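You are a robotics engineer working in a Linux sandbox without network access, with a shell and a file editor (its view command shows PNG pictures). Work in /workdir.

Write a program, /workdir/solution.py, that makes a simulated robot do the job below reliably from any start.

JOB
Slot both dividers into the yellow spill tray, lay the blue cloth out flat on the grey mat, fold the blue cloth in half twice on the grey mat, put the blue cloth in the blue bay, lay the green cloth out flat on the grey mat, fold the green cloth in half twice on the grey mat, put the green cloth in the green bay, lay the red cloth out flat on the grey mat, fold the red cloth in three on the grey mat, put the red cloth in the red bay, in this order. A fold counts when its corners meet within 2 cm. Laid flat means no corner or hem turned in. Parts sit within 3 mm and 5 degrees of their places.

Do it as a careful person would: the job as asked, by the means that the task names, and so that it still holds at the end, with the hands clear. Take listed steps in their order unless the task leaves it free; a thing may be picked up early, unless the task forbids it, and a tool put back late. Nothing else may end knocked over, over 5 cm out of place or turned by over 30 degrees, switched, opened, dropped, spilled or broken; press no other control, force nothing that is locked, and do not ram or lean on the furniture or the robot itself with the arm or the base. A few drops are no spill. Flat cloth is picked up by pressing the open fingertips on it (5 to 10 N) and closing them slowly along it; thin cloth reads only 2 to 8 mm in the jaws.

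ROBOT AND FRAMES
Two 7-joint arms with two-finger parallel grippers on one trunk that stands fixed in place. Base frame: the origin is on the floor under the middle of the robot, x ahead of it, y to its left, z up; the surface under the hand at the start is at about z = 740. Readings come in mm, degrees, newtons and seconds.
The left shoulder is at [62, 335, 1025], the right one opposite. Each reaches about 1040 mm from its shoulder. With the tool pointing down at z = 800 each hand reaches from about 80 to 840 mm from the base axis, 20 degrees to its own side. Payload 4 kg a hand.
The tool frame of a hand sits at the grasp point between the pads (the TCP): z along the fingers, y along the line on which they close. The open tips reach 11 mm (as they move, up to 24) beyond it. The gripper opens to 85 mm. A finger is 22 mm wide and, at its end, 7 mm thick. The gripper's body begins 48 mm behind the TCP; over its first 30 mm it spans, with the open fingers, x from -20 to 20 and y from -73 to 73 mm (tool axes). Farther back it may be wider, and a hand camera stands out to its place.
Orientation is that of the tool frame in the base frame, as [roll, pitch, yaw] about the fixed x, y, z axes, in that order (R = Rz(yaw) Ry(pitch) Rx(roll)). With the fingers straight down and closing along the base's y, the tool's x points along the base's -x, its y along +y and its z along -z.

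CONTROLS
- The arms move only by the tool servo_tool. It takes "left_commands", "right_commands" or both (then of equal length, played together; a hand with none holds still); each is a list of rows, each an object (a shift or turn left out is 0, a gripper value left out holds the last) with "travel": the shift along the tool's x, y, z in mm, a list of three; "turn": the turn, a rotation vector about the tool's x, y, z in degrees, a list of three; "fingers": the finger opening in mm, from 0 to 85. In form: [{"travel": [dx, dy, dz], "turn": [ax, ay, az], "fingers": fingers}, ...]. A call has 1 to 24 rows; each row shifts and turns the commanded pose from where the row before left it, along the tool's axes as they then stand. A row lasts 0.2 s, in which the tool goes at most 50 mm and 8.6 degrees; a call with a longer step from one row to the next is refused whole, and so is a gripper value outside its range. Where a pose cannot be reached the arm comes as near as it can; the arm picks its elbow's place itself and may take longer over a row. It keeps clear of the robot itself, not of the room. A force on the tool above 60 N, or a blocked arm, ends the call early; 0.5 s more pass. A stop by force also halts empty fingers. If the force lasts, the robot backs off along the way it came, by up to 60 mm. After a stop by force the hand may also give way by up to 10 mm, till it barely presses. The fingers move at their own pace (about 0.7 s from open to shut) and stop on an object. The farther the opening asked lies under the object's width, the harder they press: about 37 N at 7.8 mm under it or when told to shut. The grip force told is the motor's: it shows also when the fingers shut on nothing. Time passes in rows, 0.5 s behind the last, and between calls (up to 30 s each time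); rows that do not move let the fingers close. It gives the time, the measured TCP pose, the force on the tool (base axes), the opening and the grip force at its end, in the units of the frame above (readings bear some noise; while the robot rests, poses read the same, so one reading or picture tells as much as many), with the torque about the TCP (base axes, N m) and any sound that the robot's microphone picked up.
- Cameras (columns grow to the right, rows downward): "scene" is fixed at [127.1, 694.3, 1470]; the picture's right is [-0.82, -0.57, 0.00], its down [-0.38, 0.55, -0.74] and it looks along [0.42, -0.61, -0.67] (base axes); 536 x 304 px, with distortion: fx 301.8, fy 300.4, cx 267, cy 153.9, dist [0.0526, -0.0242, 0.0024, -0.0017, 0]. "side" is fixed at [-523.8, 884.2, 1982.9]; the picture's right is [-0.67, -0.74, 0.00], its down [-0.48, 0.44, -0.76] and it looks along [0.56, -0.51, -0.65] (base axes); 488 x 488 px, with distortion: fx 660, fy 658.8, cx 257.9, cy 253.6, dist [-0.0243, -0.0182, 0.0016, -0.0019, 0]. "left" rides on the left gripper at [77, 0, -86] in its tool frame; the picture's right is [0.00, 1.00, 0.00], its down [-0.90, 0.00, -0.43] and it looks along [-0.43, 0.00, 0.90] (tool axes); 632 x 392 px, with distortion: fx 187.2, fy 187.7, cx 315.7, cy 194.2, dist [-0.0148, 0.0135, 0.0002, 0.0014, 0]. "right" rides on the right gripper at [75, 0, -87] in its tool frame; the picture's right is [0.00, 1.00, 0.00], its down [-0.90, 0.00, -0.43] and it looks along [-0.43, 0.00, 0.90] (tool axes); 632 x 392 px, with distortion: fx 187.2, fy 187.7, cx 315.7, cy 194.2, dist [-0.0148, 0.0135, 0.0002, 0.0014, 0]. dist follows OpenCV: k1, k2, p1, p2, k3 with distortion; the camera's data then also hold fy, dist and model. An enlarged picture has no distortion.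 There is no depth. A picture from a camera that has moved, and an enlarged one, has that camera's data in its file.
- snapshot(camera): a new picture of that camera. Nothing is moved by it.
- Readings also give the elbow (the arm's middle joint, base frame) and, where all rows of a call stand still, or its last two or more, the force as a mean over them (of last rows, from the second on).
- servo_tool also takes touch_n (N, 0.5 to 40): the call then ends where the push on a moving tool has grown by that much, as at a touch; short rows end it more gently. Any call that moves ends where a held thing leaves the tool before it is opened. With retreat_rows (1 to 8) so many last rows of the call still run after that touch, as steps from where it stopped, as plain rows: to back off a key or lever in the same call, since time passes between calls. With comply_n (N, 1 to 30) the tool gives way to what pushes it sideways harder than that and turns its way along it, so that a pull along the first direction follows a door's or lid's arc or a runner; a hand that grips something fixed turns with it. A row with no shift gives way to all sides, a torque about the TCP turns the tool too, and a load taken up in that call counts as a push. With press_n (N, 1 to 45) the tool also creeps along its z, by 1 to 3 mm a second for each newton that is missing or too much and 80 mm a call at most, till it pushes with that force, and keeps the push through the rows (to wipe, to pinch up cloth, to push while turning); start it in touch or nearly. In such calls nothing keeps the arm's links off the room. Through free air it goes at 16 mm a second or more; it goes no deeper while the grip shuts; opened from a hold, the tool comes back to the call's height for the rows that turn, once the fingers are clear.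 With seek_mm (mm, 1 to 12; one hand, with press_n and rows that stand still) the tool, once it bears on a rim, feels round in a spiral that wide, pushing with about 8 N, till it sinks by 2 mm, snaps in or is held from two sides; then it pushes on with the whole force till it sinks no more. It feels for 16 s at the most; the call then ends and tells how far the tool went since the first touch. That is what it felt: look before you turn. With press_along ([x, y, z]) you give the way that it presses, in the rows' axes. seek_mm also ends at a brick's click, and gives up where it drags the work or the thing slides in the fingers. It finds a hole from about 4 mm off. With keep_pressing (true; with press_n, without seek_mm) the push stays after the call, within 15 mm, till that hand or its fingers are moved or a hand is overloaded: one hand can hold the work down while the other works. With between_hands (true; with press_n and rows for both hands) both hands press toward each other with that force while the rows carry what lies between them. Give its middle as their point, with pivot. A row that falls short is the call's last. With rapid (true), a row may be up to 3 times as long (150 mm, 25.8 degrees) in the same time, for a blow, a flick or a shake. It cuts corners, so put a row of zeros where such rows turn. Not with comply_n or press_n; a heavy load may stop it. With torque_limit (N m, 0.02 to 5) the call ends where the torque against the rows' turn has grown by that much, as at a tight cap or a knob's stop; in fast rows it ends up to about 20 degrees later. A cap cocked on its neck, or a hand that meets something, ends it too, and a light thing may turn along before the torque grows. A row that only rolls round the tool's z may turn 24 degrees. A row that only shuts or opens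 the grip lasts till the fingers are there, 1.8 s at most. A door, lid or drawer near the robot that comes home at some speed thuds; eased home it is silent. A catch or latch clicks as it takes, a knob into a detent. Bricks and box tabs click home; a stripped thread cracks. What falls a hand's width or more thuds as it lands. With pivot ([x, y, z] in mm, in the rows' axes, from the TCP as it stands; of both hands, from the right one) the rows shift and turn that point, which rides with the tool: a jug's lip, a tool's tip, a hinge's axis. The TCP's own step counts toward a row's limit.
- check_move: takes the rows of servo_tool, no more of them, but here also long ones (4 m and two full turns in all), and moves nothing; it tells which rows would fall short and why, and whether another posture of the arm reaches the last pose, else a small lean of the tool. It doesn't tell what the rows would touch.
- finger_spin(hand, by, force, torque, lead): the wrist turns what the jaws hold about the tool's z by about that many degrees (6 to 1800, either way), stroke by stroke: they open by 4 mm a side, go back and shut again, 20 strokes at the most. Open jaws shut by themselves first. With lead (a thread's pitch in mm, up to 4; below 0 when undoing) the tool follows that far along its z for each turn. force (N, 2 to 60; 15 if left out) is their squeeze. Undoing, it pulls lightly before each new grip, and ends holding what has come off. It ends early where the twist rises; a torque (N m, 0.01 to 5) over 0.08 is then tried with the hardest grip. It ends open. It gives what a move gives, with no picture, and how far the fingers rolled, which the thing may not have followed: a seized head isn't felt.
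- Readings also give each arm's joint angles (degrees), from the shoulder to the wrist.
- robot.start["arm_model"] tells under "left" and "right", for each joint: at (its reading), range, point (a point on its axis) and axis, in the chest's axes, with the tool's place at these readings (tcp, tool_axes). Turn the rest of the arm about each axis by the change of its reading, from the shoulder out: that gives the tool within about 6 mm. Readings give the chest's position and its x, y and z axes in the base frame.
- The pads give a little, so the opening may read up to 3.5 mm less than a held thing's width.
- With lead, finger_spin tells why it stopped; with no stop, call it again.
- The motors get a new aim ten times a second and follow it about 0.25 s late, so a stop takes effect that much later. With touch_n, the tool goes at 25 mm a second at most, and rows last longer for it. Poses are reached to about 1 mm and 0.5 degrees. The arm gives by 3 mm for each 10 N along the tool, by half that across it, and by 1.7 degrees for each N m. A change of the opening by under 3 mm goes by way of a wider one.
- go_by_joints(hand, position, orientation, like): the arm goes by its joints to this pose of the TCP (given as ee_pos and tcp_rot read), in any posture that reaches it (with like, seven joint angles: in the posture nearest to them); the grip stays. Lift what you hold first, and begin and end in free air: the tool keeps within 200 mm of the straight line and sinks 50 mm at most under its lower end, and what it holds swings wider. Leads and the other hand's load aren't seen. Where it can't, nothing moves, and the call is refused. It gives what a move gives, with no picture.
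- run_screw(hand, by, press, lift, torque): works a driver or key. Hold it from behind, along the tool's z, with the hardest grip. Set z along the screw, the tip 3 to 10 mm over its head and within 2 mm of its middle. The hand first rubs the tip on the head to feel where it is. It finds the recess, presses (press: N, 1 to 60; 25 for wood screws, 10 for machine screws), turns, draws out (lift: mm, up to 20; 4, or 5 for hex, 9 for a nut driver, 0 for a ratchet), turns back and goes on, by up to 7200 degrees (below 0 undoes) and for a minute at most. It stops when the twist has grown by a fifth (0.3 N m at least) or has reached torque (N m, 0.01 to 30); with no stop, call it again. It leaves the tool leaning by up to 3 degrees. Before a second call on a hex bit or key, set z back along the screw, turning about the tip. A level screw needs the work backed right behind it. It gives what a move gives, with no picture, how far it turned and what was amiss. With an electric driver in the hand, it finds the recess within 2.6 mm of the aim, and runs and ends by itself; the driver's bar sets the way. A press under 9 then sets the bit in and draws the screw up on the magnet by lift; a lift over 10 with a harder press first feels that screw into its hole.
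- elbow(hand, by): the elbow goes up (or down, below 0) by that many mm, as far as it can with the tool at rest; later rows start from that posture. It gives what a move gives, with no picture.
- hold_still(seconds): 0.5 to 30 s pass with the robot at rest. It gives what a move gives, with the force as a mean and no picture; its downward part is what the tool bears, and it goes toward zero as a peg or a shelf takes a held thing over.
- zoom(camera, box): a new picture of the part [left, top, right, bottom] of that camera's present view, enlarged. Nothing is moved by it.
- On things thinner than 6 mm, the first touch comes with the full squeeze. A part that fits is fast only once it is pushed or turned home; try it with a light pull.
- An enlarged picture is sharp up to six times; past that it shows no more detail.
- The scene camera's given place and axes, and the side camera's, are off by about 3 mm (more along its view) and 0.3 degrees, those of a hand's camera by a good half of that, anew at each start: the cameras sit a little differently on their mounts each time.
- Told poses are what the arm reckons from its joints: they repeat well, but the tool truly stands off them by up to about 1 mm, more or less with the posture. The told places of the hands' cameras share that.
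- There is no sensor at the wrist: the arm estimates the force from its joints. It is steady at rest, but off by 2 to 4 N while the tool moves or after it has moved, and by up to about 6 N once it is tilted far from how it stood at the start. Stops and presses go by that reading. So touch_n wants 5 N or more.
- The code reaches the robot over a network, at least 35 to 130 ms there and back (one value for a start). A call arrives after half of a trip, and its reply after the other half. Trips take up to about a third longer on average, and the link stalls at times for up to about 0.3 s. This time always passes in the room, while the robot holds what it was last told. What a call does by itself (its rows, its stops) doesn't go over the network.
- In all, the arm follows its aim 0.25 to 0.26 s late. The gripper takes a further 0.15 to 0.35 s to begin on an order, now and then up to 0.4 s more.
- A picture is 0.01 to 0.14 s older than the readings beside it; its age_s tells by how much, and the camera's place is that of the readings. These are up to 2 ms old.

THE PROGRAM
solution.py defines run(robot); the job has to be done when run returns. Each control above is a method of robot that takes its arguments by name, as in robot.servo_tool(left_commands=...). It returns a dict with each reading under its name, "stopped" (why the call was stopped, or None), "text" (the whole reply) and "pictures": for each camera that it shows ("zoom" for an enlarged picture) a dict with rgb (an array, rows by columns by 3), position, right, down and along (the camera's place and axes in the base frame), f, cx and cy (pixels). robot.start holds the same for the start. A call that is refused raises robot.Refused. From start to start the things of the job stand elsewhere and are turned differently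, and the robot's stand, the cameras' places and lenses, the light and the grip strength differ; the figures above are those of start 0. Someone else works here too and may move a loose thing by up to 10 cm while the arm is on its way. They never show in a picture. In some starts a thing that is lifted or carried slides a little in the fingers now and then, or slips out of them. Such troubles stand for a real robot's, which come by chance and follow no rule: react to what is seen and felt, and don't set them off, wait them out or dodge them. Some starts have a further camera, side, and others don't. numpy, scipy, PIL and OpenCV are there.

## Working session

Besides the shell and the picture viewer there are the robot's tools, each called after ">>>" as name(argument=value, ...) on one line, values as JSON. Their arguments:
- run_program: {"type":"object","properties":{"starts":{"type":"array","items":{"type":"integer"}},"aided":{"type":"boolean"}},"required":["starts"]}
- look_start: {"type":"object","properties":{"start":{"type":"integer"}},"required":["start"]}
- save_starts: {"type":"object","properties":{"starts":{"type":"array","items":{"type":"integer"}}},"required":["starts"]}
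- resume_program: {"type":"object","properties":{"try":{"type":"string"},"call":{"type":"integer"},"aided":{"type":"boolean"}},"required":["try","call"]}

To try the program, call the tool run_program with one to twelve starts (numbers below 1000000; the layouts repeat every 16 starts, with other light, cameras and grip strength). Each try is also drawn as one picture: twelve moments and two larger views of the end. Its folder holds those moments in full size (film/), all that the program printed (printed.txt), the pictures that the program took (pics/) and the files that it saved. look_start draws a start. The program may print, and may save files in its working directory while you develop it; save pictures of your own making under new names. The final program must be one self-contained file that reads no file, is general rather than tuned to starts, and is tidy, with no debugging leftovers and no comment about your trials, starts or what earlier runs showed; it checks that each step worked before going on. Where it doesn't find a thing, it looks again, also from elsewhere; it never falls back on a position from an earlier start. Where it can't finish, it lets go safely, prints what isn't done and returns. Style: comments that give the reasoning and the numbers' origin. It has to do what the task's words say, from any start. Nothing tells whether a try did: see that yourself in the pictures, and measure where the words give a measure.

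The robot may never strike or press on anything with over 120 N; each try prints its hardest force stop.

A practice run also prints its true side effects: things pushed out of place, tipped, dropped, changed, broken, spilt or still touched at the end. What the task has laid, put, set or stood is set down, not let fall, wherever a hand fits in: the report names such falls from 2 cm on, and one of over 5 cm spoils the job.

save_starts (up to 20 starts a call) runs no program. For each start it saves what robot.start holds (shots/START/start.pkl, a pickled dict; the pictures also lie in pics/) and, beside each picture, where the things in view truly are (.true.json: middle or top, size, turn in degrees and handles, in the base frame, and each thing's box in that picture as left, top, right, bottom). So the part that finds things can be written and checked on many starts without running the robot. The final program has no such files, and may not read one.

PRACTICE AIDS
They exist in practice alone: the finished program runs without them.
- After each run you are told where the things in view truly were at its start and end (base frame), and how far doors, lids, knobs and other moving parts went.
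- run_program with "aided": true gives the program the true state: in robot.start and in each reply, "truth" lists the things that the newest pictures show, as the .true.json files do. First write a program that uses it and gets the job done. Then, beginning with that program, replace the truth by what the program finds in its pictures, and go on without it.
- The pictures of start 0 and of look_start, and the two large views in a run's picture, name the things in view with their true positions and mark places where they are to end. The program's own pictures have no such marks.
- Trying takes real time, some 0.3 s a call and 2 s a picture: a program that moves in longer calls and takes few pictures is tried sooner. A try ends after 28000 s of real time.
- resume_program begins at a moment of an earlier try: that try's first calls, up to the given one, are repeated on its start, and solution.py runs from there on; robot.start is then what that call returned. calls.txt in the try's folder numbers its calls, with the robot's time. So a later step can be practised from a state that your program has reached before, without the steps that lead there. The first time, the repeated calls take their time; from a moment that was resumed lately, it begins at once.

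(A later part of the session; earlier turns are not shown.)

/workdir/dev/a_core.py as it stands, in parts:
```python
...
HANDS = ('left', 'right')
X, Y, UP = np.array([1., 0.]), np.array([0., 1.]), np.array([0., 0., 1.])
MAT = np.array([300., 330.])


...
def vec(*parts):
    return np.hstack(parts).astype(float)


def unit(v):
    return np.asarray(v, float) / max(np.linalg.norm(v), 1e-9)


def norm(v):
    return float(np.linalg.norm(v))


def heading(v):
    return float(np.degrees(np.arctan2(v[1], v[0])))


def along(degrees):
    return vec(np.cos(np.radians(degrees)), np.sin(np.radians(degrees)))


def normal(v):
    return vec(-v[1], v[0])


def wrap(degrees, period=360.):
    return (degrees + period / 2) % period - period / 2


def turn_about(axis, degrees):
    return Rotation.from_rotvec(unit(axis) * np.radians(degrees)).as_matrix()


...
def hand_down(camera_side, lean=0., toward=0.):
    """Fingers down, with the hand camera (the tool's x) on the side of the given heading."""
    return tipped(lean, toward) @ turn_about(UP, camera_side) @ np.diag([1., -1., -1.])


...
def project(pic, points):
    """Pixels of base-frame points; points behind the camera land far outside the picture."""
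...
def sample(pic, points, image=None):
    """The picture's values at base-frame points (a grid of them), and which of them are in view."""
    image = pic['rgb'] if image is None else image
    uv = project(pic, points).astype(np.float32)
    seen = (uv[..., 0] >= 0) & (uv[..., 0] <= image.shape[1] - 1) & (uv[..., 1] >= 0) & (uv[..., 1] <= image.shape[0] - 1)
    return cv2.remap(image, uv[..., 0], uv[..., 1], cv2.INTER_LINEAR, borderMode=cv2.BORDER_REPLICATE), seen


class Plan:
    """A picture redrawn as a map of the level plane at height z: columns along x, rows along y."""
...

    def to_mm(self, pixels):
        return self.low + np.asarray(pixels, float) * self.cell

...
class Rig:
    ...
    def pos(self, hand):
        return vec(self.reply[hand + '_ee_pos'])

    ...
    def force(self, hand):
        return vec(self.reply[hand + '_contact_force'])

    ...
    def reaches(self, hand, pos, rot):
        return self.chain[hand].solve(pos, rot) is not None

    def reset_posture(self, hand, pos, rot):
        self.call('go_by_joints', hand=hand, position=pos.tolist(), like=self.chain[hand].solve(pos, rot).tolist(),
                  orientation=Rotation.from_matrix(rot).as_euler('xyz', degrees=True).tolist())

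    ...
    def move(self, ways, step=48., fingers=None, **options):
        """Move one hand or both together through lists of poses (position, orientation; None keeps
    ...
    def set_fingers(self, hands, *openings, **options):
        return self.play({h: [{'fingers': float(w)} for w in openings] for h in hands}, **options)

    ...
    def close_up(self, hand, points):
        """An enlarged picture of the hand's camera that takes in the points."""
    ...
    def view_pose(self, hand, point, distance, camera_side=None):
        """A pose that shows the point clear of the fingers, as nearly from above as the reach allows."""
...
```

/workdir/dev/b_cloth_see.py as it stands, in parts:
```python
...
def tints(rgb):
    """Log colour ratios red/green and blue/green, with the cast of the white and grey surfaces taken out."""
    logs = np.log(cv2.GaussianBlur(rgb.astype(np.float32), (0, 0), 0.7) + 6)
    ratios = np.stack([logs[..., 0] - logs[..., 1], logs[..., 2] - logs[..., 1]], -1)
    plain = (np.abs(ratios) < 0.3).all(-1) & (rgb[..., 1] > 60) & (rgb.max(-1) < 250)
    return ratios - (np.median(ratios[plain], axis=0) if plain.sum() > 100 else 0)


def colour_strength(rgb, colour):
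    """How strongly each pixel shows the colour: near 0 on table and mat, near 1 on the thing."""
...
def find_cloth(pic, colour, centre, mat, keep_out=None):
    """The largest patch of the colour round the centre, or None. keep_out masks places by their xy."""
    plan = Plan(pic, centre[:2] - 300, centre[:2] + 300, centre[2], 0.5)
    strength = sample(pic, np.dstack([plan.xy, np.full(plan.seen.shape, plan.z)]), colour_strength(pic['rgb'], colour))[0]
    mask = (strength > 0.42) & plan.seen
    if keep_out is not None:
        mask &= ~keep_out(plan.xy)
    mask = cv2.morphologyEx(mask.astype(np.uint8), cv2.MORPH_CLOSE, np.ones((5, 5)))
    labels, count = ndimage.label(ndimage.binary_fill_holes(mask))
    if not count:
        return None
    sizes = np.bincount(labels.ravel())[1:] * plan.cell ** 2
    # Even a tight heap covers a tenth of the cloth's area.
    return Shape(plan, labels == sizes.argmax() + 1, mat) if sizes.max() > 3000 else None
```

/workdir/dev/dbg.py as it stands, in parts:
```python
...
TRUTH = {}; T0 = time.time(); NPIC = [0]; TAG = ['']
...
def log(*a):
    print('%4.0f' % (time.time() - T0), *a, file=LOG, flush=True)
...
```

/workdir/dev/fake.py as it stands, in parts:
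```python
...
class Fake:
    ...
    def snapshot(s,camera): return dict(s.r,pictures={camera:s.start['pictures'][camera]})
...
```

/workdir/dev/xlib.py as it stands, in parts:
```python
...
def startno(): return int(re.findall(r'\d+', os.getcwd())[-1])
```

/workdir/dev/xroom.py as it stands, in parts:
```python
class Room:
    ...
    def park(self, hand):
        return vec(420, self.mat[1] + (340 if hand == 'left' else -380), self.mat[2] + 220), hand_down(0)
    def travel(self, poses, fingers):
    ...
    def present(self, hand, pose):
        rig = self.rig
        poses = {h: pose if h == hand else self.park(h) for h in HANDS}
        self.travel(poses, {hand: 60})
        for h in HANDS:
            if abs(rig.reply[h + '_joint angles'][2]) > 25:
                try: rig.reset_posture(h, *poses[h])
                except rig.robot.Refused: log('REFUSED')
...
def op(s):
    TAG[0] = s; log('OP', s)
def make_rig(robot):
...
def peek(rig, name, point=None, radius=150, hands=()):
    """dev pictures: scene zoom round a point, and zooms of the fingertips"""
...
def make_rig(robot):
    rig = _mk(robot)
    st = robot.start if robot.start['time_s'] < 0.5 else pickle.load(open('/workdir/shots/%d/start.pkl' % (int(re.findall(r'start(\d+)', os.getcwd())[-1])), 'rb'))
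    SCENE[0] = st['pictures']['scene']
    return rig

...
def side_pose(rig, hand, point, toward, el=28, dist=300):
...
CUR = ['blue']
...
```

View /workdir/start0/pics/000_scene.png

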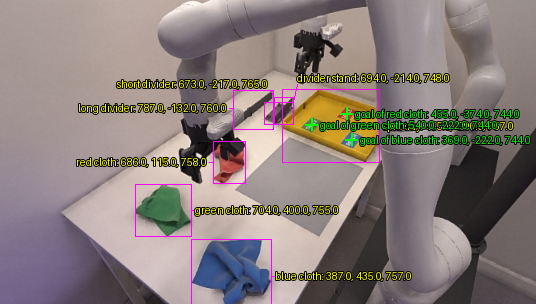

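```bash
cd /workdir && cat dev/show.py dev/data.py dev/x2.py dev/fake.py; ls shots/0/pics runs/004_start0 runs/002_start0/pics; python3 -c "
import json
d=json.load(open('shots/0/pics/000_scene.true.json'))
for t in d['things']: print(t)
"
```

```text
import sys,pickle,glob,os; sys.path.insert(0,'/workdir/dev')
from a_core import *
# usage: show.py cols size files...   (map view: far = up, left = left)
cols,size=int(sys.argv[1]),int(sys.argv[2]); ims=[]
for f in sys.argv[3:]:
    D=pickle.load(open(f,'rb')); p=D['pic']
    if os.environ.get('RAW'):
        im=p['rgb'][...,::-1].copy()
        if p['down'][2]>.7: im=im[::-1,::-1].copy()
        im=cv2.resize(im,(size,size*392//632),interpolation=cv2.INTER_AREA)
    else:
        H,W=p['rgb'].shape[:2]
        ray=p['along']+p['right']*(W/2-p['cx'])/p['f']+p['down']*(H/2-p['cy'])/p['f']
        t=(741-p['position'][2])/ray[2]; c=p['position']+t*ray; half=float(os.environ.get('HALF',0)) or abs(t)*H/p['f']/2*1.05
        pl=Plan(p,c[:2]-half,c[:2]+half,742,2*half/size)
        im=np.ascontiguousarray((pl.rgb*pl.seen[...,None])[:size,:size].transpose(1,0,2)[::-1,::-1,::-1])
        for t in D.get('truth') or []:
            if 'own_corners' in t:
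                for k,X in enumerate(np.array(t['own_corners'],float)):
                    X=p['position']+(X-p['position'])*(742-p['position'][2])/(X[2]-p['position'][2])
                    u=pl.to_px(X); q=(int(size-1-u[1]),int(size-1-u[0]))
                    cv2.circle(im,q,6,(0,255,255),1); cv2.putText(im,str(k),(q[0]+6,q[1]-6),0,.45,(0,255,255),1)
    s=f.split('/')[-2].split('_')[-1][5:]+':'+f.split('/')[-1][1:-4]+' '+str(D.get('tag',''))
    cv2.putText(im,s,(3,14),0,0.45,(0,0,0),3);cv2.putText(im,s,(3,14),0,0.45,(255,255,255),1)
    ims.append(im)
H=max(i.shape[0] for i in ims);W=max(i.shape[1] for i in ims)
m=np.zeros(((len(ims)+cols-1)//cols*H,cols*W,3),np.uint8)
for k,i in enumerate(ims): m[k//cols*H:k//cols*H+i.shape[0],k%cols*W:k%cols*W+i.shape[1]]=i
cv2.imwrite('/tmp/m.png',m)
import pickle,glob,os,re
exec(open('/workdir/dev/a_core.py').read()); exec(open('/workdir/dev/b_cloth_see.py').read())
def samples(extra=()):
    for s in (0,1,2,5,9,13):
        D=pickle.load(open(f'/workdir/runs/004_start{s}/data.pkl','rb'))
        for c in ('blue','green','red'): yield f'4/{s}{c}',D[c],c,D['T'][c+' cloth']
    for f in sorted(glob.glob('/workdir/runs/00[568]_*/p*.pkl'))+[f for e in extra for f in sorted(glob.glob(e))]:
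        D=pickle.load(open(f,'rb')); p=D['pic']
        if 'dist' in p or not D['truth']: continue
        ray=p['along']+p['right']*(316-p['cx'])/p['f']+p['down']*(196-p['cy'])/p['f']; c=p['position']+ray*(741-p['position'][2])/ray[2]
        ts=[t for t in D['truth'] if 'own_corners' in t]
        if not ts: continue
        t=min(ts,key=lambda t:norm(vec(t['centre'])-c))
        if norm(vec(t['centre'])-c)<150: yield '/'.join(re.findall(r'\d+',f)),p,t['name'].split()[0],t
def lay2(rig, c, mat, iL, iR, L, inset, width, steps, mode):
    K = tc(c)[:, :2]; ctr = vec(TRUTH[c + ' cloth']['centre'])[:2]
    spec = {}; e = unit(K[iL] - K[iR]); n = normal(e) * np.sign(normal(e) @ (ctr - K[iL]))
    for h, i, s in (('left', iL, -1), ('right', iR, 1)):
        if mode == 'diag':
            d = unit(ctr - K[i]); spec[h] = (K[i] + inset * d, heading(d)); side = (inset + width / 2) * .35
        elif mode == 'perp':
            spec[h] = (K[i] + inset * n + 14 * s * e, heading(n)); side = 14
        elif mode == 'edge':
            spec[h] = (K[i] + 12 * n + inset * s * e, heading(e)); side = max(inset, 10)
    pinch(rig, spec, width, prefer={'left': 45, 'right': -45})
    half = L / 2 - side - 3
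    R = {'diag': {'left': hand_down(90+45), 'right': hand_down(-90-45)}, 'perp': {'left': hand_down(90), 'right': hand_down(-90)}, 'edge': {'left': hand_down(0), 'right': hand_down(0)}}[mode]
    if mode == 'diag': R = {'left': hand_down(90), 'right': hand_down(-90)}
    def at(x, z): return {h: (vec(x, mat[1] + s * half, z), R[h]) for h, s in (('left', 1), ('right', -1))}
    def way(*ps): return {h: [p[h] for p in ps] for h in HANDS}
    rig.move(way({h: (vec(rig.pos(h)[:2], 900), None) for h in HANDS}, at(mat[0] - 180, 765 + L + 15)), step=45)
    intool(rig, c, HANDS)
    xe = mat[0] + L / 2 - 15
    rig.move(way(at(mat[0] - 160, 765 + L - 20), at(xe - 40, 810), at(xe, 785), at(xe, 769)), step=35)
    rig.set_fingers(HANDS, width)
    rig.move({h: (rig.pos(h) + [0, 0, 70], None) for h in HANDS})
def run(robot):
    dev_start(robot); rig = Rig(robot)
    n = startno() // 16
    mat = vec(TRUTH['grey mat']['top']); c = 'blue'
    rig.reset_posture('left', vec(mat[0], 300, 1000), hand_down(0))
    rig.reset_posture('right', vec(mat[0], -200, 1000), hand_down(0))
    lay2(rig, c, mat, 3, 2, 230, 20, 40, 3, 'diag')
    look(rig, c, mat)
    V = [[(28, 40, 1, 'diag'), (12, 40, 3, 'diag'), (4, 40, 3, 'diag')],
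         [(24, 40, 3, 'perp'), (10, 40, 3, 'perp'), (2, 40, 3, 'perp')],
         [(24, 40, 3, 'edge'), (10, 40, 3, 'edge'), (2, 40, 3, 'edge')]][n % 3]
    for v in V:
        TAG[0] = str(v); log('VARIANT', v)
        K = tc(c); far = np.argsort(-K[:, 0])[:2]; far = far[np.argsort(-K[far, 1])]
        lay2(rig, c, mat, far[0], far[1], 230, *v)
        look(rig, c, mat)
# kinematic stand-in for catching crashes: replays stored pictures
import pickle,sys,os,glob,numpy as np
from scipy.spatial.transform import Rotation as Ro
class Refused(Exception): pass
class Fake:
    Refused=Refused
    def __init__(s,n,pics):
        s.start=pickle.load(open(f'/workdir/shots/{n}/start.pkl','rb')); s.pics=[pickle.load(open(p,'rb')) for p in pics]; s.k=0
        s.start['truth']=s.pics[0]['truth']+[t for f in glob.glob(f'/workdir/shots/{n}/pics/*.true.json') for t in __import__('json').load(open(f))['things']]
        s.r={k:v for k,v in s.start.items() if k not in('pictures','truth')}; s.r['text']=''
    def servo_tool(s,left_commands=None,right_commands=None,**k):
        s.r=dict(s.r)
        for h,rows in(('left',left_commands),('right',right_commands)):
            if not rows: continue
            assert len(rows)<=24
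            p=np.array(s.r[h+'_ee_pos']);R=Ro.from_euler('xyz',s.r[h+'_tcp_rot'],degrees=True)
            for w in rows:
                t=np.array(w.get('travel',[0,0,0.]));u=np.array(w.get('turn',[0,0,0.]))
                assert np.linalg.norm(t)<=50 and np.linalg.norm(u)<=8.6,(t,u)
                p=p+R.apply(t);R=R*Ro.from_rotvec(u,degrees=True)
                if 'fingers' in w: s.r[h+'_finger_gap']=max(w['fingers'],2)
            s.r[h+'_ee_pos']=p.tolist();s.r[h+'_tcp_rot']=R.as_euler('xyz',degrees=True).tolist()
        return s.r
    def go_by_joints(s,hand,position,orientation,like):
        s.r=dict(s.r);s.r[hand+'_ee_pos']=position;s.r[hand+'_tcp_rot']=orientation;s.r[hand+'_joint angles']=like;return s.r
    def zoom(s,camera,box):
        D=s.pics[min(s.k,len(s.pics)-1)];s.k+=1
        return dict(s.r,pictures={'zoom':D['pic']},truth=D['truth'])
    def snapshot(s,camera): return dict(s.r,pictures={camera:s.start['pictures'][camera]})
if __name__=='__main__':
    os.chdir('/tmp'); os.makedirs('fake_start1',exist_ok=True); os.chdir('fake_start1')
    G={}; exec(open('/workdir/solution.py').read(),G); G['run'](Fake(int(sys.argv[1]),['/workdir/'+p for p in sys.argv[2:]]))
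runs/002_start0/pics:
000_left.json
000_left.png
000_right.json
000_right.png
000_scene.json
000_scene.png
000_side.json
000_side.png
002_right.json
002_right.png
004_right.json
004_right.png
005_zoom.json
005_zoom.png
008_right.json
008_right.png
010_right.json
010_right.png
011_zoom.json
011_zoom.png
014_right.json
014_right.png
015_zoom.json
015_zoom.png
017_right.json
017_right.png
018_zoom.json
018_zoom.png

runs/004_start0:
calls.txt
data.pkl
film
film.png
pics
printed.txt
solution.py

shots/0/pics:
000_left.json
000_left.png
000_left.true.json
000_right.json
000_right.png
000_right.true.json
000_scene.json
000_scene.png
000_scene.true.json
000_side.json
000_side.png
000_side.true.json
{'name': 'long divider', 'centre': [787.0, -132.0, 760.0], 'size': [340.0, 16.0, 40.0], 'yaw': -90.0, 'tilt': 0, 'foot_top_z': [740.0, 780.0], 'box': [233, 90, 273, 129]}
{'name': 'short divider', 'centre': [673.0, -217.0, 765.0], 'size': [164.0, 4.0, 40.0], 'yaw': -84.0, 'tilt': 0, 'foot_top_z': [745.0, 785.0], 'box': [274, 97, 293, 124]}
{'name': 'blue cloth', 'centre': [387.0, 435.0, 757.0], 'corners': [[501.0, 435.0, 748.0], [359.0, 516.0, 762.0], [309.0, 440.0, 747.0], [398.0, 325.0, 743.0]], 'top_z': 795.0, 'own_corners': [[378.0, 500.0, 741.0], [314.0, 404.0, 743.0], [398.0, 325.0, 743.0], [471.0, 517.0, 741.0]], 'lies_open': 0.36, 'box': [191, 239, 271, 309]}
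{'name': 'grey mat', 'top': [425.0, 60.0, 741.0], 'size': [330.0, 300.0], 'yaw': -90.0}
{'name': 'blue bay', 'top': [369.0, -222.0, 744.0], 'size': [164.0, 167.0], 'yaw': -90.0}
{'name': 'green cloth', 'centre': [704.0, 400.0, 755.0], 'corners': [[760.0, 340.0, 753.0], [756.0, 462.0, 742.0], [620.0, 463.0, 741.0], [600.0, 391.0, 743.0]], 'top_z': 788.0, 'own_corners': [[713.0, 438.0, 741.0], [775.0, 392.0, 741.0], [700.0, 462.0, 773.0], [620.0, 463.0, 741.0]], 'lies_open': 0.26, 'box': [135, 184, 191, 236]}
{'name': 'green bay', 'top': [540.0, -222.0, 744.0], 'size': [164.0, 167.0], 'yaw': -90.0}
{'name': 'red cloth', 'centre': [686.0, 115.0, 758.0], 'corners': [[771.0, 69.0, 741.0], [664.0, 231.0, 742.0], [611.0, 129.0, 760.0], [754.0, 19.0, 741.0]], 'top_z': 790.0, 'own_corners': [[669.0, 129.0, 741.0], [765.0, 20.0, 742.0], [666.0, 57.0, 781.0], [664.0, 231.0, 742.0]], 'lies_open': 0.27, 'box': [213, 141, 245, 183]}
{'name': 'red bay', 'top': [455.0, -374.0, 744.0], 'size': [132.0, 338.0], 'yaw': -90.0}
{'name': 'spill tray', 'centre': [455.0, -290.0, 757.0], 'size': [312.0, 350.0, 34.0], 'yaw': -90.0, 'tilt': 0, 'foot_top_z': [740.0, 774.0], 'box': [282, 89, 379, 162]}
{'name': 'divider stand', 'centre': [694.0, -214.0, 748.0], 'size': [140.0, 70.0, 17.0], 'yaw': -84.0, 'tilt': 0, 'foot_top_z': [740.0, 757.0], 'box': [264, 102, 293, 124]}
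```

```bash
cd /workdir && python3 -c "
import cv2,numpy as np
fs=['005_zoom','011_zoom','015_zoom','018_zoom']
ims=[cv2.imread('runs/002_start0/pics/%s.png'%f) for f in fs]
print([i.shape for i in ims])
ims=[cv2.resize(i,(632,392)) for i in ims]
cv2.imwrite('/tmp/m.png',np.vstack([np.hstack(ims[:2]),np.hstack(ims[2:])]))
import pickle
ims=[]
for s in (1,5):
    D=pickle.load(open(f'runs/004_start{s}/data.pkl','rb'))
    print(list(D), [D[k]['rgb'].shape for k in ('tray','trayz','div','divz')], D['trayz']['position'], D['trayz']['f'], D['divz']['position'], D['divz']['f'])
    ims.append(np.hstack([cv2.resize(D[k]['rgb'][...,::-1],(632,392)) for k in ('trayz','divz')]))
cv2.imwrite('/tmp/m2.png',np.vstack(ims))
"
```

```text
[(389, 632, 3), (389, 632, 3), (389, 632, 3), (389, 632, 3)]
['tray', 'trayz', 'blue', 'green', 'red', 'div', 'divz', 'T'] [(392, 632, 3), (389, 632, 3), (392, 632, 3), (389, 632, 3)] [ 524.4 -340.  1136. ] 354.4 [ 772.4 -274.5 1063.7] 331.7
['tray', 'trayz', 'blue', 'green', 'red', 'div', 'divz', 'T'] [(392, 632, 3), (389, 632, 3), (392, 632, 3), (389, 632, 3)] [ 525.4 -340.1 1135.9] 354.4 [ 808.6 -270.2 1059.5] 321.6
```

View /tmp/m.png

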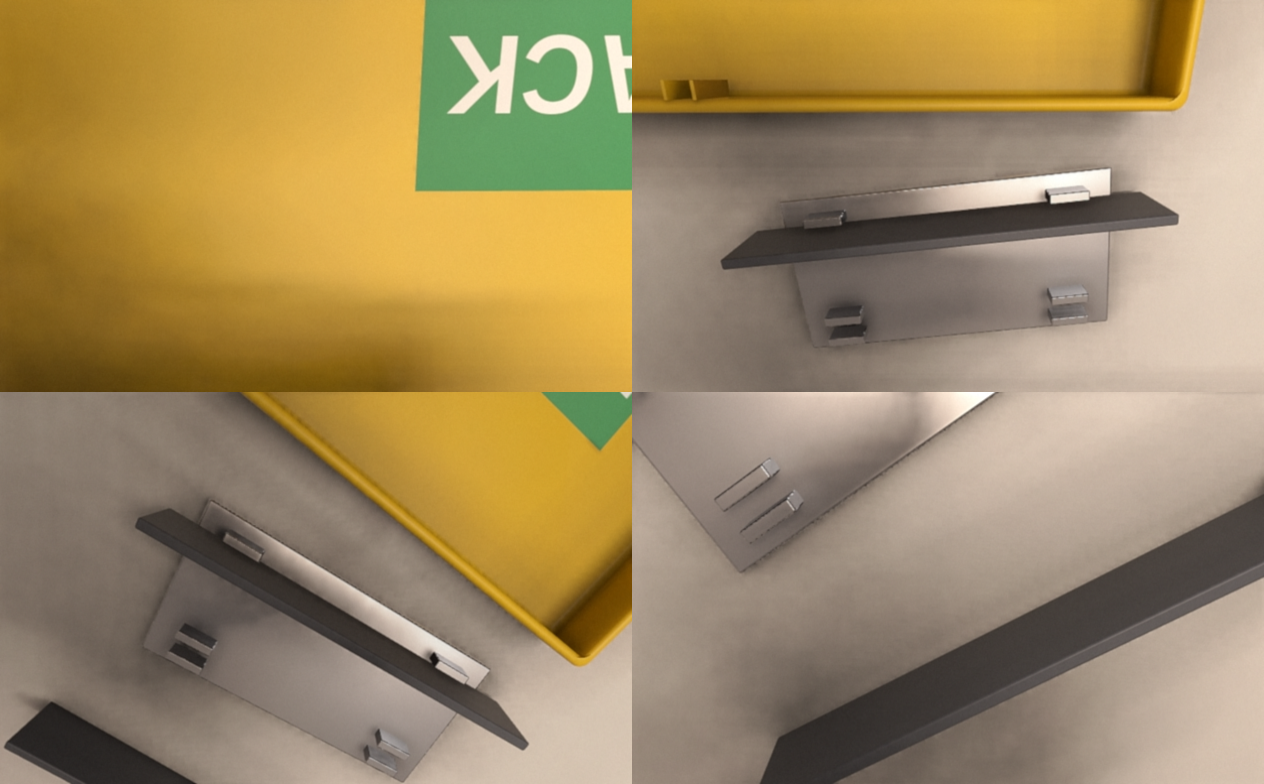

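View /tmp/m2.png

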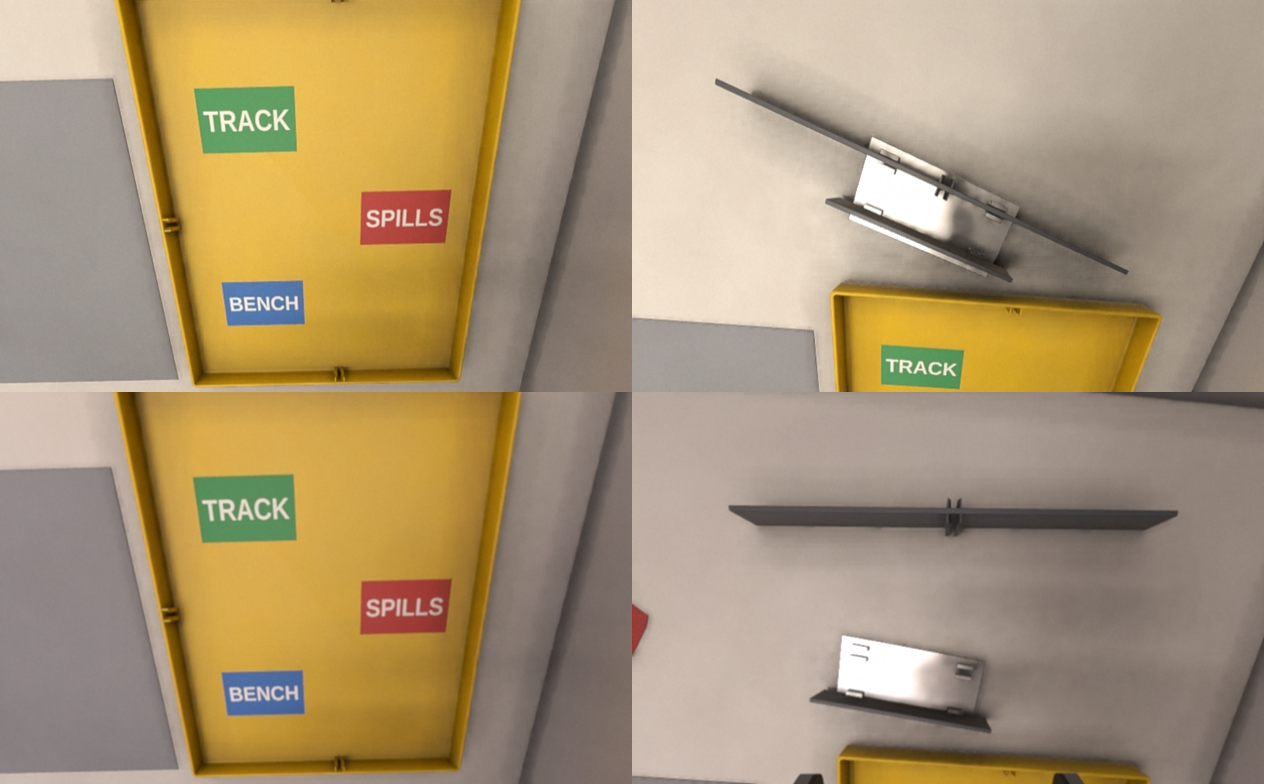

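```bash
cd /workdir && cat > dev/c_see.py <<'EOF'


# ---------------------------------------------------------------- seeing rigid things

def frame(place):
    """The axes of a thing that stands at (x, y, heading)."""
    return turn_about(UP, place[2])


def block(place, size, foot):
    """The corners of an upright box at (x, y, heading)."""
    corners = np.array(list(itertools.product((-0.5, 0.5), (-0.5, 0.5), (0, 1)))) * size
    return vec(place[:2], foot) + corners @ frame(place).T


def darkness(pic):
    return -np.log(pic['rgb'].max(-1).astype(np.float32) + 15)


def fit_outline(pic, image, solid, guess, reaches=(14, 6, 3, 2), contrast=0.2):
    """Fit the silhouette of a convex solid to the places where the image falls off most steeply.
    solid(parameters) gives its corners. Returns the parameters and the share of the outline that is borne out."""
    image = cv2.GaussianBlur(image.astype(np.float32), (0, 0), 0.6)
    for reach in reaches:
        uv = project(pic, solid(guess))
        hull = cv2.convexHull(uv.astype(np.float32), returnPoints=False)[:, 0]
        spots = [(i, j, t) for i, j in zip(hull, np.roll(hull, -1))
                 for t in np.linspace(0.1, 0.9, int(np.clip(norm(uv[i] - uv[j]) / 5, 6, 50))) if norm(uv[i] - uv[j]) > 1.5]
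        first, second, share = (np.array(column) for column in zip(*spots))

        def outline(parameters):
            corners = solid(parameters)
            return project(pic, corners[first] + share[:, None] * (corners[second] - corners[first]))

        out = np.array([-normal(unit(run)) for run in uv[second] - uv[first]])
        steps = np.arange(-reach - 1.5, reach + 1.6, 0.125)
        grid = (outline(guess)[:, None] + steps[:, None] * out[:, None]).astype(np.float32)
        profiles = cv2.remap(image, grid[..., 0], grid[..., 1], cv2.INTER_CUBIC, borderMode=cv2.BORDER_REPLICATE)
        falls = profiles[:, :-24] - profiles[:, 24:]
        found = outline(guess) + steps[12 + falls.argmax(1)][:, None] * out
        sharp = falls.max(1) > contrast
        if sharp.sum() < 12:
            return guess, 0.
        fit = optimize.least_squares(lambda p: ((outline(p) - found) * out).sum(1)[sharp], guess, loss='cauchy', f_scale=reach / 4, diff_step=None)
        guess = fit.x
    return guess, np.sum(np.abs(fit.fun) < 1.) / len(sharp)


def best_match(plan, image, template, headings):
    """Where the template (rows along its y) matches the mapped image best: (x, y, heading) and the score."""
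    best = None, -np.inf
    for angle in headings:
        turned = ndimage.rotate(template, -angle, order=1).astype(np.float32)
        scores = cv2.filter2D(image.astype(np.float32), -1, turned, borderType=cv2.BORDER_CONSTANT)
        row, column = np.unravel_index(scores.argmax(), scores.shape)
        if scores[row, column] > best[1]:
            best = vec(plan.xy[row, column], angle), scores[row, column]
    return best


def table_plan(pic, z, cell):
    """All that lies within the arms' reach."""
    return Plan(pic, (100, -700), (1100, 750), z, cell)


def find_tray(pic, guess=None):
    """The tray's (x, y, heading), or None."""
    yellow = np.clip(colour_strength(pic['rgb'], 'yellow'), 0, 1)
    if guess is None:
        plan = table_plan(pic, TABLE + TRAY[2], 2.)
        mask = (plan.map(yellow) > 0.5) & plan.seen
        contours = cv2.findContours(mask.astype(np.uint8), cv2.RETR_EXTERNAL, cv2.CHAIN_APPROX_NONE)[0]
        if not contours:
            return None
        corners = plan.to_mm(cv2.boxPoints(cv2.minAreaRect(max(contours, key=cv2.contourArea))))
        guess = vec(corners.mean(0), wrap(heading(corners[1] - corners[0]), 90))
    place, share = fit_outline(pic, yellow, lambda p: block(p, TRAY, TABLE), guess)
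    return place if share > 0.45 else None


def find_mat(pic):
    """The middle of the mat, or None: a rectangle whose four sides are all darker than the table beside them."""
    plan = table_plan(pic, TABLE + 1, 3.)
    grey = plan.map(darkness(pic))
    plain = ndimage.binary_erosion(plan.seen & (plan.map(np.abs(tints(pic['rgb'])).max(-1)) < 0.3), iterations=2)
    sides = []
    for axis, side in itertools.product((0, 1), (-1, 1)):
        step = np.clip(np.roll(grey, side, 1 - axis) - np.roll(grey, -side, 1 - axis), -0.1, 0.1) * plain
        step = ndimage.uniform_filter1d(step, int(MAT[1 - axis] / plan.cell), axis)
        sides.append(ndimage.maximum_filter1d(np.roll(step, -side * int(round(MAT[axis] / 2 / plan.cell)), 1 - axis), 3, 1 - axis))
    guess = vec(plan.xy[np.unravel_index(np.sum(sides, 0).argmax(), grey.shape)], 0)
    place, share = fit_outline(pic, darkness(pic), lambda p: block(p, vec(MAT, 0), TABLE + 1), guess, (5, 3, 2), 0.07)
    return place[:2] if share > 0.55 else None


def find_divider(pic, length, guess=None):
    """A divider that stands on its edge: (x, y, heading), and the height of its foot; or None."""
    dark = darkness(pic)
    if guess is None:
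        plan = table_plan(pic, TABLE + 42, 2.)
        grey = np.where(plan.seen, plan.map(dark), dark.max())
        # Thin things that are much darker than the ground on both sides.
        thin = np.clip((cv2.morphologyEx(grey, cv2.MORPH_TOPHAT, np.ones((21, 21))) - 0.3) / 0.3, 0, 1) * plan.seen
        thin *= plan.map(np.abs(tints(pic['rgb'])).max(-1)) < 0.45
        cells = int(length / plan.cell) - 4
        line = np.zeros((5, cells + 40))
        line[2] = vec([-0.5 / 15] * 15, [0] * 5, [1 / cells] * cells, [0] * 5, [-0.5 / 15] * 15)
        place, score = best_match(plan, ndimage.maximum_filter(thin, 2), line, np.arange(-90, 90, 1.5))
        if score < 0.7:
            return None
        guess = place
    fits = [fit_outline(pic, dark, lambda p: block(p, vec(length, THICK, HIGH), foot), guess[:3]) + (foot,) for foot in (TABLE, TABLE + 5)]
    place, share, foot = max(fits, key=lambda f: f[1])
    return vec(place, foot, share) if share > 0.55 else None
EOF
python3 - <<'EOF'
import re
p='/workdir/dev/a_core.py'; s=open(p).read()
s=s.replace("MAT = np.array([300., 330.])\n","""TABLE = 740.
MAT = np.array([300., 330.])
TRAY = np.array([350., 312., 34.])
LONG, SHORT, THICK, HIGH = 340., 164., 4., 40.
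""")
s=s.replace("""    def to_mm(self, pixels):""","""    def map(self, image):
        \"\"\"An image that was made from the picture, redrawn likewise.\"\"\"
        return sample(self.pic, np.dstack([self.xy, np.full(self.seen.shape, self.z)]), image)[0]

    def to_mm(self, pixels):""")
open(p,'w').write(s)
p='/workdir/dev/b_cloth_see.py'; s=open(p).read()
s=s.replace("""    strength = sample(pic, np.dstack([plan.xy, np.full(plan.seen.shape, plan.z)]), colour_strength(pic['rgb'], colour))[0]
    mask = (strength > 0.42) & plan.seen""","""    mask = (plan.map(colour_strength(pic['rgb'], colour)) > 0.42) & plan.seen""")
open(p,'w').write(s)
EOF
cat > /tmp/t1.py <<'EOF'
import pickle,time,json,glob
for f in ('a_core','b_cloth_see','c_see'): exec(open('/workdir/dev/%s.py'%f).read())
np.set_printoptions(precision=2,suppress=True,linewidth=200)
for s in (0,1,2,5,9,13):
    D=pickle.load(open(f'/workdir/runs/004_start{s}/data.pkl','rb')); T=D['T']
    for k in ('tray','trayz'):
        t=time.time(); p=find_tray(D[k]); print(s,k,None if p is None else p-vec(T['spill tray']['centre'][:2],0),end=' ')
        m=find_mat(D[k]); print('mat',None if m is None else m-T['grey mat']['top'][:2],round(time.time()-t,2))
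    for k in ('div','divz'):
        for n,L in (('long',LONG),('short',SHORT)):
            t=time.time(); p=find_divider(D[k],L); d=T[n+' divider']
            print('   ',k,n,None if p is None else vec(p[:2]-d['centre'][:2],wrap(p[2]-d['yaw'],180),p[3]-d['foot_top_z'][0],p[4]),round(time.time()-t,2))
EOF
python3 /tmp/t1.py
```

```text
0 tray [ 4.05 -3.36  0.15] mat [-0.4 -3.4] 0.44
0 trayz [ 3.77 -3.05  0.16] mat None 0.36
    div long [1.04 0.6  0.65 0.   0.78] 2.91
    div short [ 1.77 -1.65 -1.78 -5.    0.71] 2.84
    divz long [ 0.85 -0.06  0.63  0.    0.65] 2.94
    divz short [ 1.99 -2.18 -2.13 -5.    0.57] 3.24
1 tray None mat [-0.42 -1.97] 0.31
1 trayz [3.92 1.53 0.13] mat [ 1.31 -2.03] 0.34
    div long [ 1.84  0.56 -0.18 -5.    0.66] 3.43
    div short [ 2.39 -0.02  0.81 -5.    0.61] 3.69
    divz long None 2.92
    divz short [ 1.28 -0.35  0.03 -5.    0.86] 2.86
2 tray [ 4.05 -0.51 -0.2 ] mat [ 0.92 -6.32] 0.29
2 trayz [ 3.65 -0.71 -0.21] mat None 0.28
    div long [ 1.04 -2.17  0.04 -5.    0.74] 2.88
    div short [ 0.56 -1.82  0.2  -5.    0.68] 2.94
    divz long [ 0.68 -2.92  0.11 -5.    0.58] 3.17
    divz short [ 0.5  -1.79  0.19 -5.    0.96] 3.09
5 tray None mat [ 2.53 -1.29] 0.29
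5 trayz [ 6.96  1.72 -0.  ] mat None 0.26
    div long [ 2.79 -0.11 -0.22  0.    0.87] 2.86
    div short [ 2.88  1.21  1.27 -5.    0.62] 3.02
    divz long [ 2.27  1.65 -0.04  0.    0.72] 2.97
    divz short None 3.35
9 tray None mat None 0.43
9 trayz [ 3.35 -4.58 -0.07] mat None 0.26
    div long None 2.78
    div short None 3.92
    divz long None 3.85
    divz short [ 0.51 -1.71  0.04 -5.    0.8 ] 3.94
13 tray None mat [ 1.1  -4.67] 0.39
13 trayz [ 4.81  1.85 -0.06] mat None 0.33
    div long [ 0.85  3.04 -0.03  0.    0.88] 3.85
    div short [205.6  -76.91  21.96   0.     0.83] 2.9
    divz long [ 0.99 -2.4  -0.03  0.    0.9 ] 2.67
    divz short [ 3.48 -2.37 -2.28  0.    0.57] 3.93
```

```bash
cd /workdir && cat > /tmp/t2.py <<'EOF'
import pickle,time,json,glob
for f in ('a_core','b_cloth_see','c_see'): exec(open('/workdir/dev/%s.py'%f).read())
def draw(im,pic,C,col,k):
    uv=project(pic,C); h=cv2.convexHull(uv.astype(np.float32),returnPoints=False)[:,0]
    for i,j in zip(h,np.roll(h,-1)):
        q=project(pic,np.linspace(C[i],C[j],20)); cv2.polylines(im,[np.round(((q+.5)*k-.5)*16).astype(np.int32)],False,col,1,cv2.LINE_AA,4)
ims=[]
for s,key in ((0,'tray'),(9,'tray'),(9,'divz'),(13,'div')):
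    D=pickle.load(open(f'/workdir/runs/004_start{s}/data.pkl','rb')); T=D['T']; pic=D[key]; k=1.4
    im=cv2.resize(pic['rgb'][:389,:,::-1],None,fx=k,fy=k,interpolation=cv2.INTER_CUBIC)
    draw(im,pic,block(vec(T['spill tray']['centre'][:2],0),TRAY,740),(255,0,0),k)
    draw(im,pic,block(vec(T['grey mat']['top'][:2],0),vec(MAT,0),741),(255,0,0),k)
    for n,L in (('long',LONG),('short',SHORT)):
        d=T[n+' divider']; draw(im,pic,block(vec(d['centre'][:2],d['yaw']),vec(L,4,40),d['foot_top_z'][0]),(0,0,255),k)
    ims.append(im)
cv2.imwrite('/tmp/m.png',np.vstack([np.hstack(ims[:2]),np.hstack(ims[2:])]))
EOF
python3 /tmp/t2.py
```

```text
(no output)
```

View /tmp/m.png

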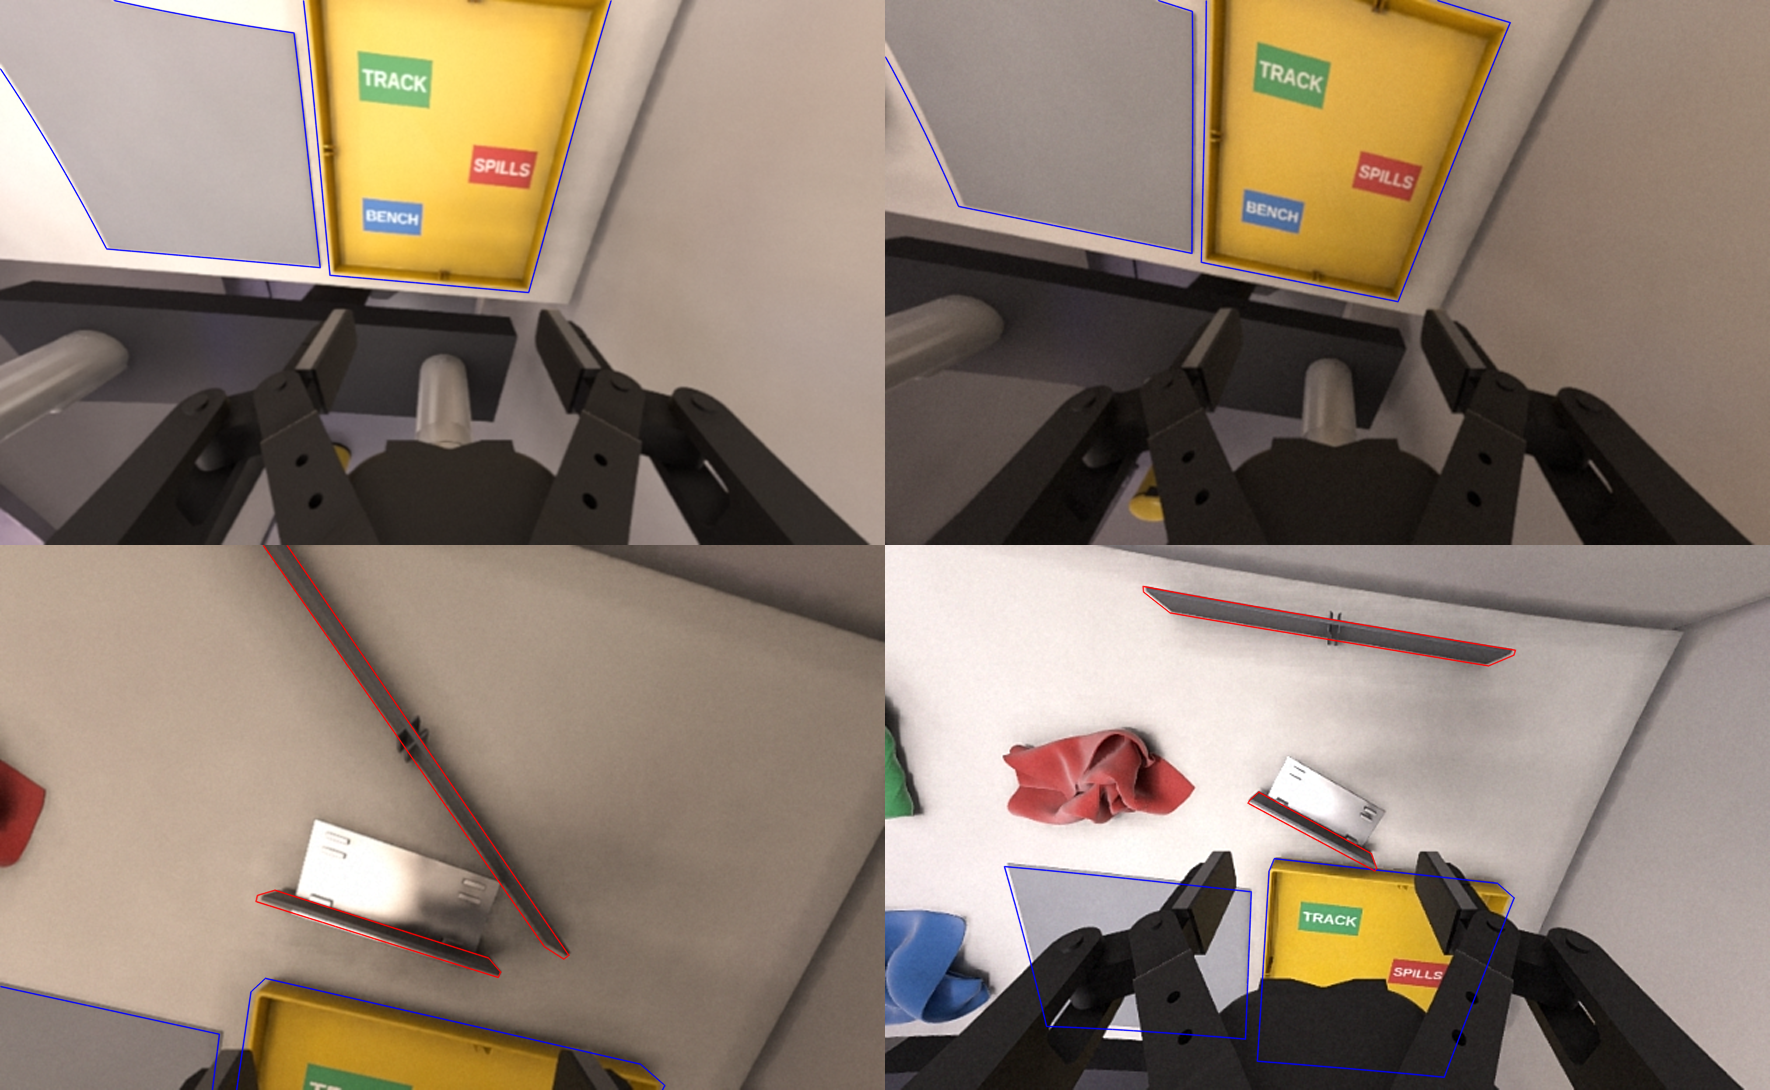

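```bash
cd /workdir && cat > dev/b.sh <<'EOF'
cd /workdir; cat dev/a_core.py dev/b_cloth_see.py dev/c_see.py dev/d_cloth.py dev/dbg.py dev/xlib.py dev/xroom.py dev/$1.py > solution.py; (cd /tmp; python3 -c "exec(open('/workdir/solution.py').read())"); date
EOF
cat > dev/x14.py <<'EOF'
def run(robot):
    rig = make_rig(robot); room = Room(rig); CUR[0] = None
    n = startno(); R = 'right'
    for h in HANDS: rig.reset_posture(h, *room.park(h))
    tray = vec(room.tray[:2], 774)
    for side in (0, 90, -90):
        op('tray%d' % side)
        room.present(R, rig.view_pose(R, tray, 380, side))
        rig.close_up(R, block(vec(tray[:2], 0), TRAY + 20, 740))
        if side == 0: rig.snapshot(R)
    if n < 2:
        for name, p, side in (('far', tray + [168, -16, -4], 0), ('left', tray + [0, 150, -4], 90)):
            for back in (0, 70):
                rot = hand_down(side); pos = p - rot @ rig.mount[R]['position'] + vec(-back * along(side), 135)
                rig.move({R: (pos, rot)}, fingers=85); op('rib ' + name)
                rig.close_up(R, np.array([p + 12, p - 12]))
    def true(name):
        d = TRUTH[name]; return vec(d['centre'], d['yaw'], d['tilt'])
    for name, L, off, goal, side in (('long divider', 340, 30, vec(0, -16), 0), ('short divider', 164, 0, vec(0, 68), 90)):
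        d = true(name); op('see ' + name)
        room.present(R, rig.view_pose(R, d[:3] + 20 * UP, 260, 0)); rig.close_up(R, block(d[[0, 1, 3]], vec(L + 30, 40, 40), 740))
        cs = 90 + wrap(d[3] - 90, 180); point = vec(d[:2] - off * along(cs), d[2] - 12)
        for lean in (0, 5, 10, 15, 20, 25):
            rot = hand_down(cs, lean, cs - 90); pos = point - 24 * rot[:, 2]
            if rig.reaches(R, pos + 50 * UP, rot): break
        log('lean', lean, d)
        room.travel({R: (pos + 70 * UP, rot)}, {R: 22}); rig.snapshot(R)
        rig.move({R: (pos, rot)}, step=20); rig.set_fingers([R], 0); log('gripped', true(name))
        rig.move({R: (pos + 55 * UP, None)}, step=15); log('lifted', true(name))
        t = true('spill tray'); rot = hand_down(side)
        base = vec(t[:2] + goal - off * along(side), 744 + 8 + 24)
        rig.move({R: [(vec((pos[:2] + base[:2]) / 2, pos[2] + 55), hand_down(cs)), (base + 50 * UP, rot), (base + 36 * UP, rot)]}, step=30)
        log('hover', true(name), true('spill tray')); op('held ' + name); rig.snapshot(R)
        c = vec(t[:2] + goal, 790)
        if L > 200: pose = side_pose(rig, 'left', c, -90, el=35, dist=380)
        else: pose = side_pose(rig, 'left', c, -20, el=35, dist=260)
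        if L > 200:
            rig.move({'left': pose}, fingers=85); rig.close_up('left', block(vec(c[:2], side), vec(L + 40, 30, 90), 740)); rig.move({'left': room.park('left')})
        peek(rig, 'scene ' + name, c, L / 2 + 30)
        tests = {0: [(0, 0), (0, 1.5), (0, -1.5), (0, 3), (0, -3), (0, 4.5)], 1: [(0, 0), (2, 0), (-2, 0), (4, 0), (-4, 0), (6, 0)]}.get(n, [(2, 2), (-2, -2)])
        for a, b in tests + [(0, 0)]:
            t, now = true('spill tray'), true(name)
            xy = rig.pos(R)[:2] + t[:2] + goal - now[:2] + a * along(side) + b * normal(along(side))
            rig.move({R: (vec(xy, base[2] + 36), rot)}); before = true(name)
            rig.move({R: (vec(xy, base[2] - 2), rot)}, step=5, touch_n=10)
            log('TEST', name, (a, b), 'rel', before[:2] - t[:2], 'end', true(name), 'tray moved', true('spill tray') - t, 'F', rig.force(R), 'z', rig.pos(R)[2] - base[2])
            last = rig.pos(R)
            if (a, b) != (0, 0) or tests: pass
            tests = tests[1:] if tests else None
            if tests is not None: rig.move({R: (vec(last[:2], base[2] + 36), None)}, step=12)
        rig.set_fingers([R], 22); rig.move({R: (rig.pos(R) + 80 * UP, None)}); log('placed', true(name), true('spill tray'))
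    op('end'); room.present(R, rig.view_pose(R, tray, 380, 0)); rig.close_up(R, block(vec(tray[:2], 0), TRAY + 20, 740))
EOF
bash dev/b.sh x14; python3 dev/fake.py 1 runs/028_start1/$(ls runs/028_start1 | grep pkl | head -1) && tail -3 /tmp/fake_start1/log.txt
```

```text
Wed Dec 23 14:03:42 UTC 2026
   0 #86 t=0.0  L p=[420. 350. 961.] F=[0. 0. 0.] gap=85.0 q=[ -3  13   0 109   0  58   3] R p=[  77.3 -330.3 1013.9] F=[0. 0. 0.] gap=60.0 q=[ -7  13   0 109   0  58   7] !! 
   0 #87 t=0.0  L p=[420. 350. 961.] F=[0. 0. 0.] gap=85.0 q=[ -3  13   0 109   0  58   3] R p=[ 457.3 -340.  1067.2] F=[0. 0. 0.] gap=60.0 q=[ -7  13   0 109   0  58   7] !! 
   0 #88 zoom right end
```

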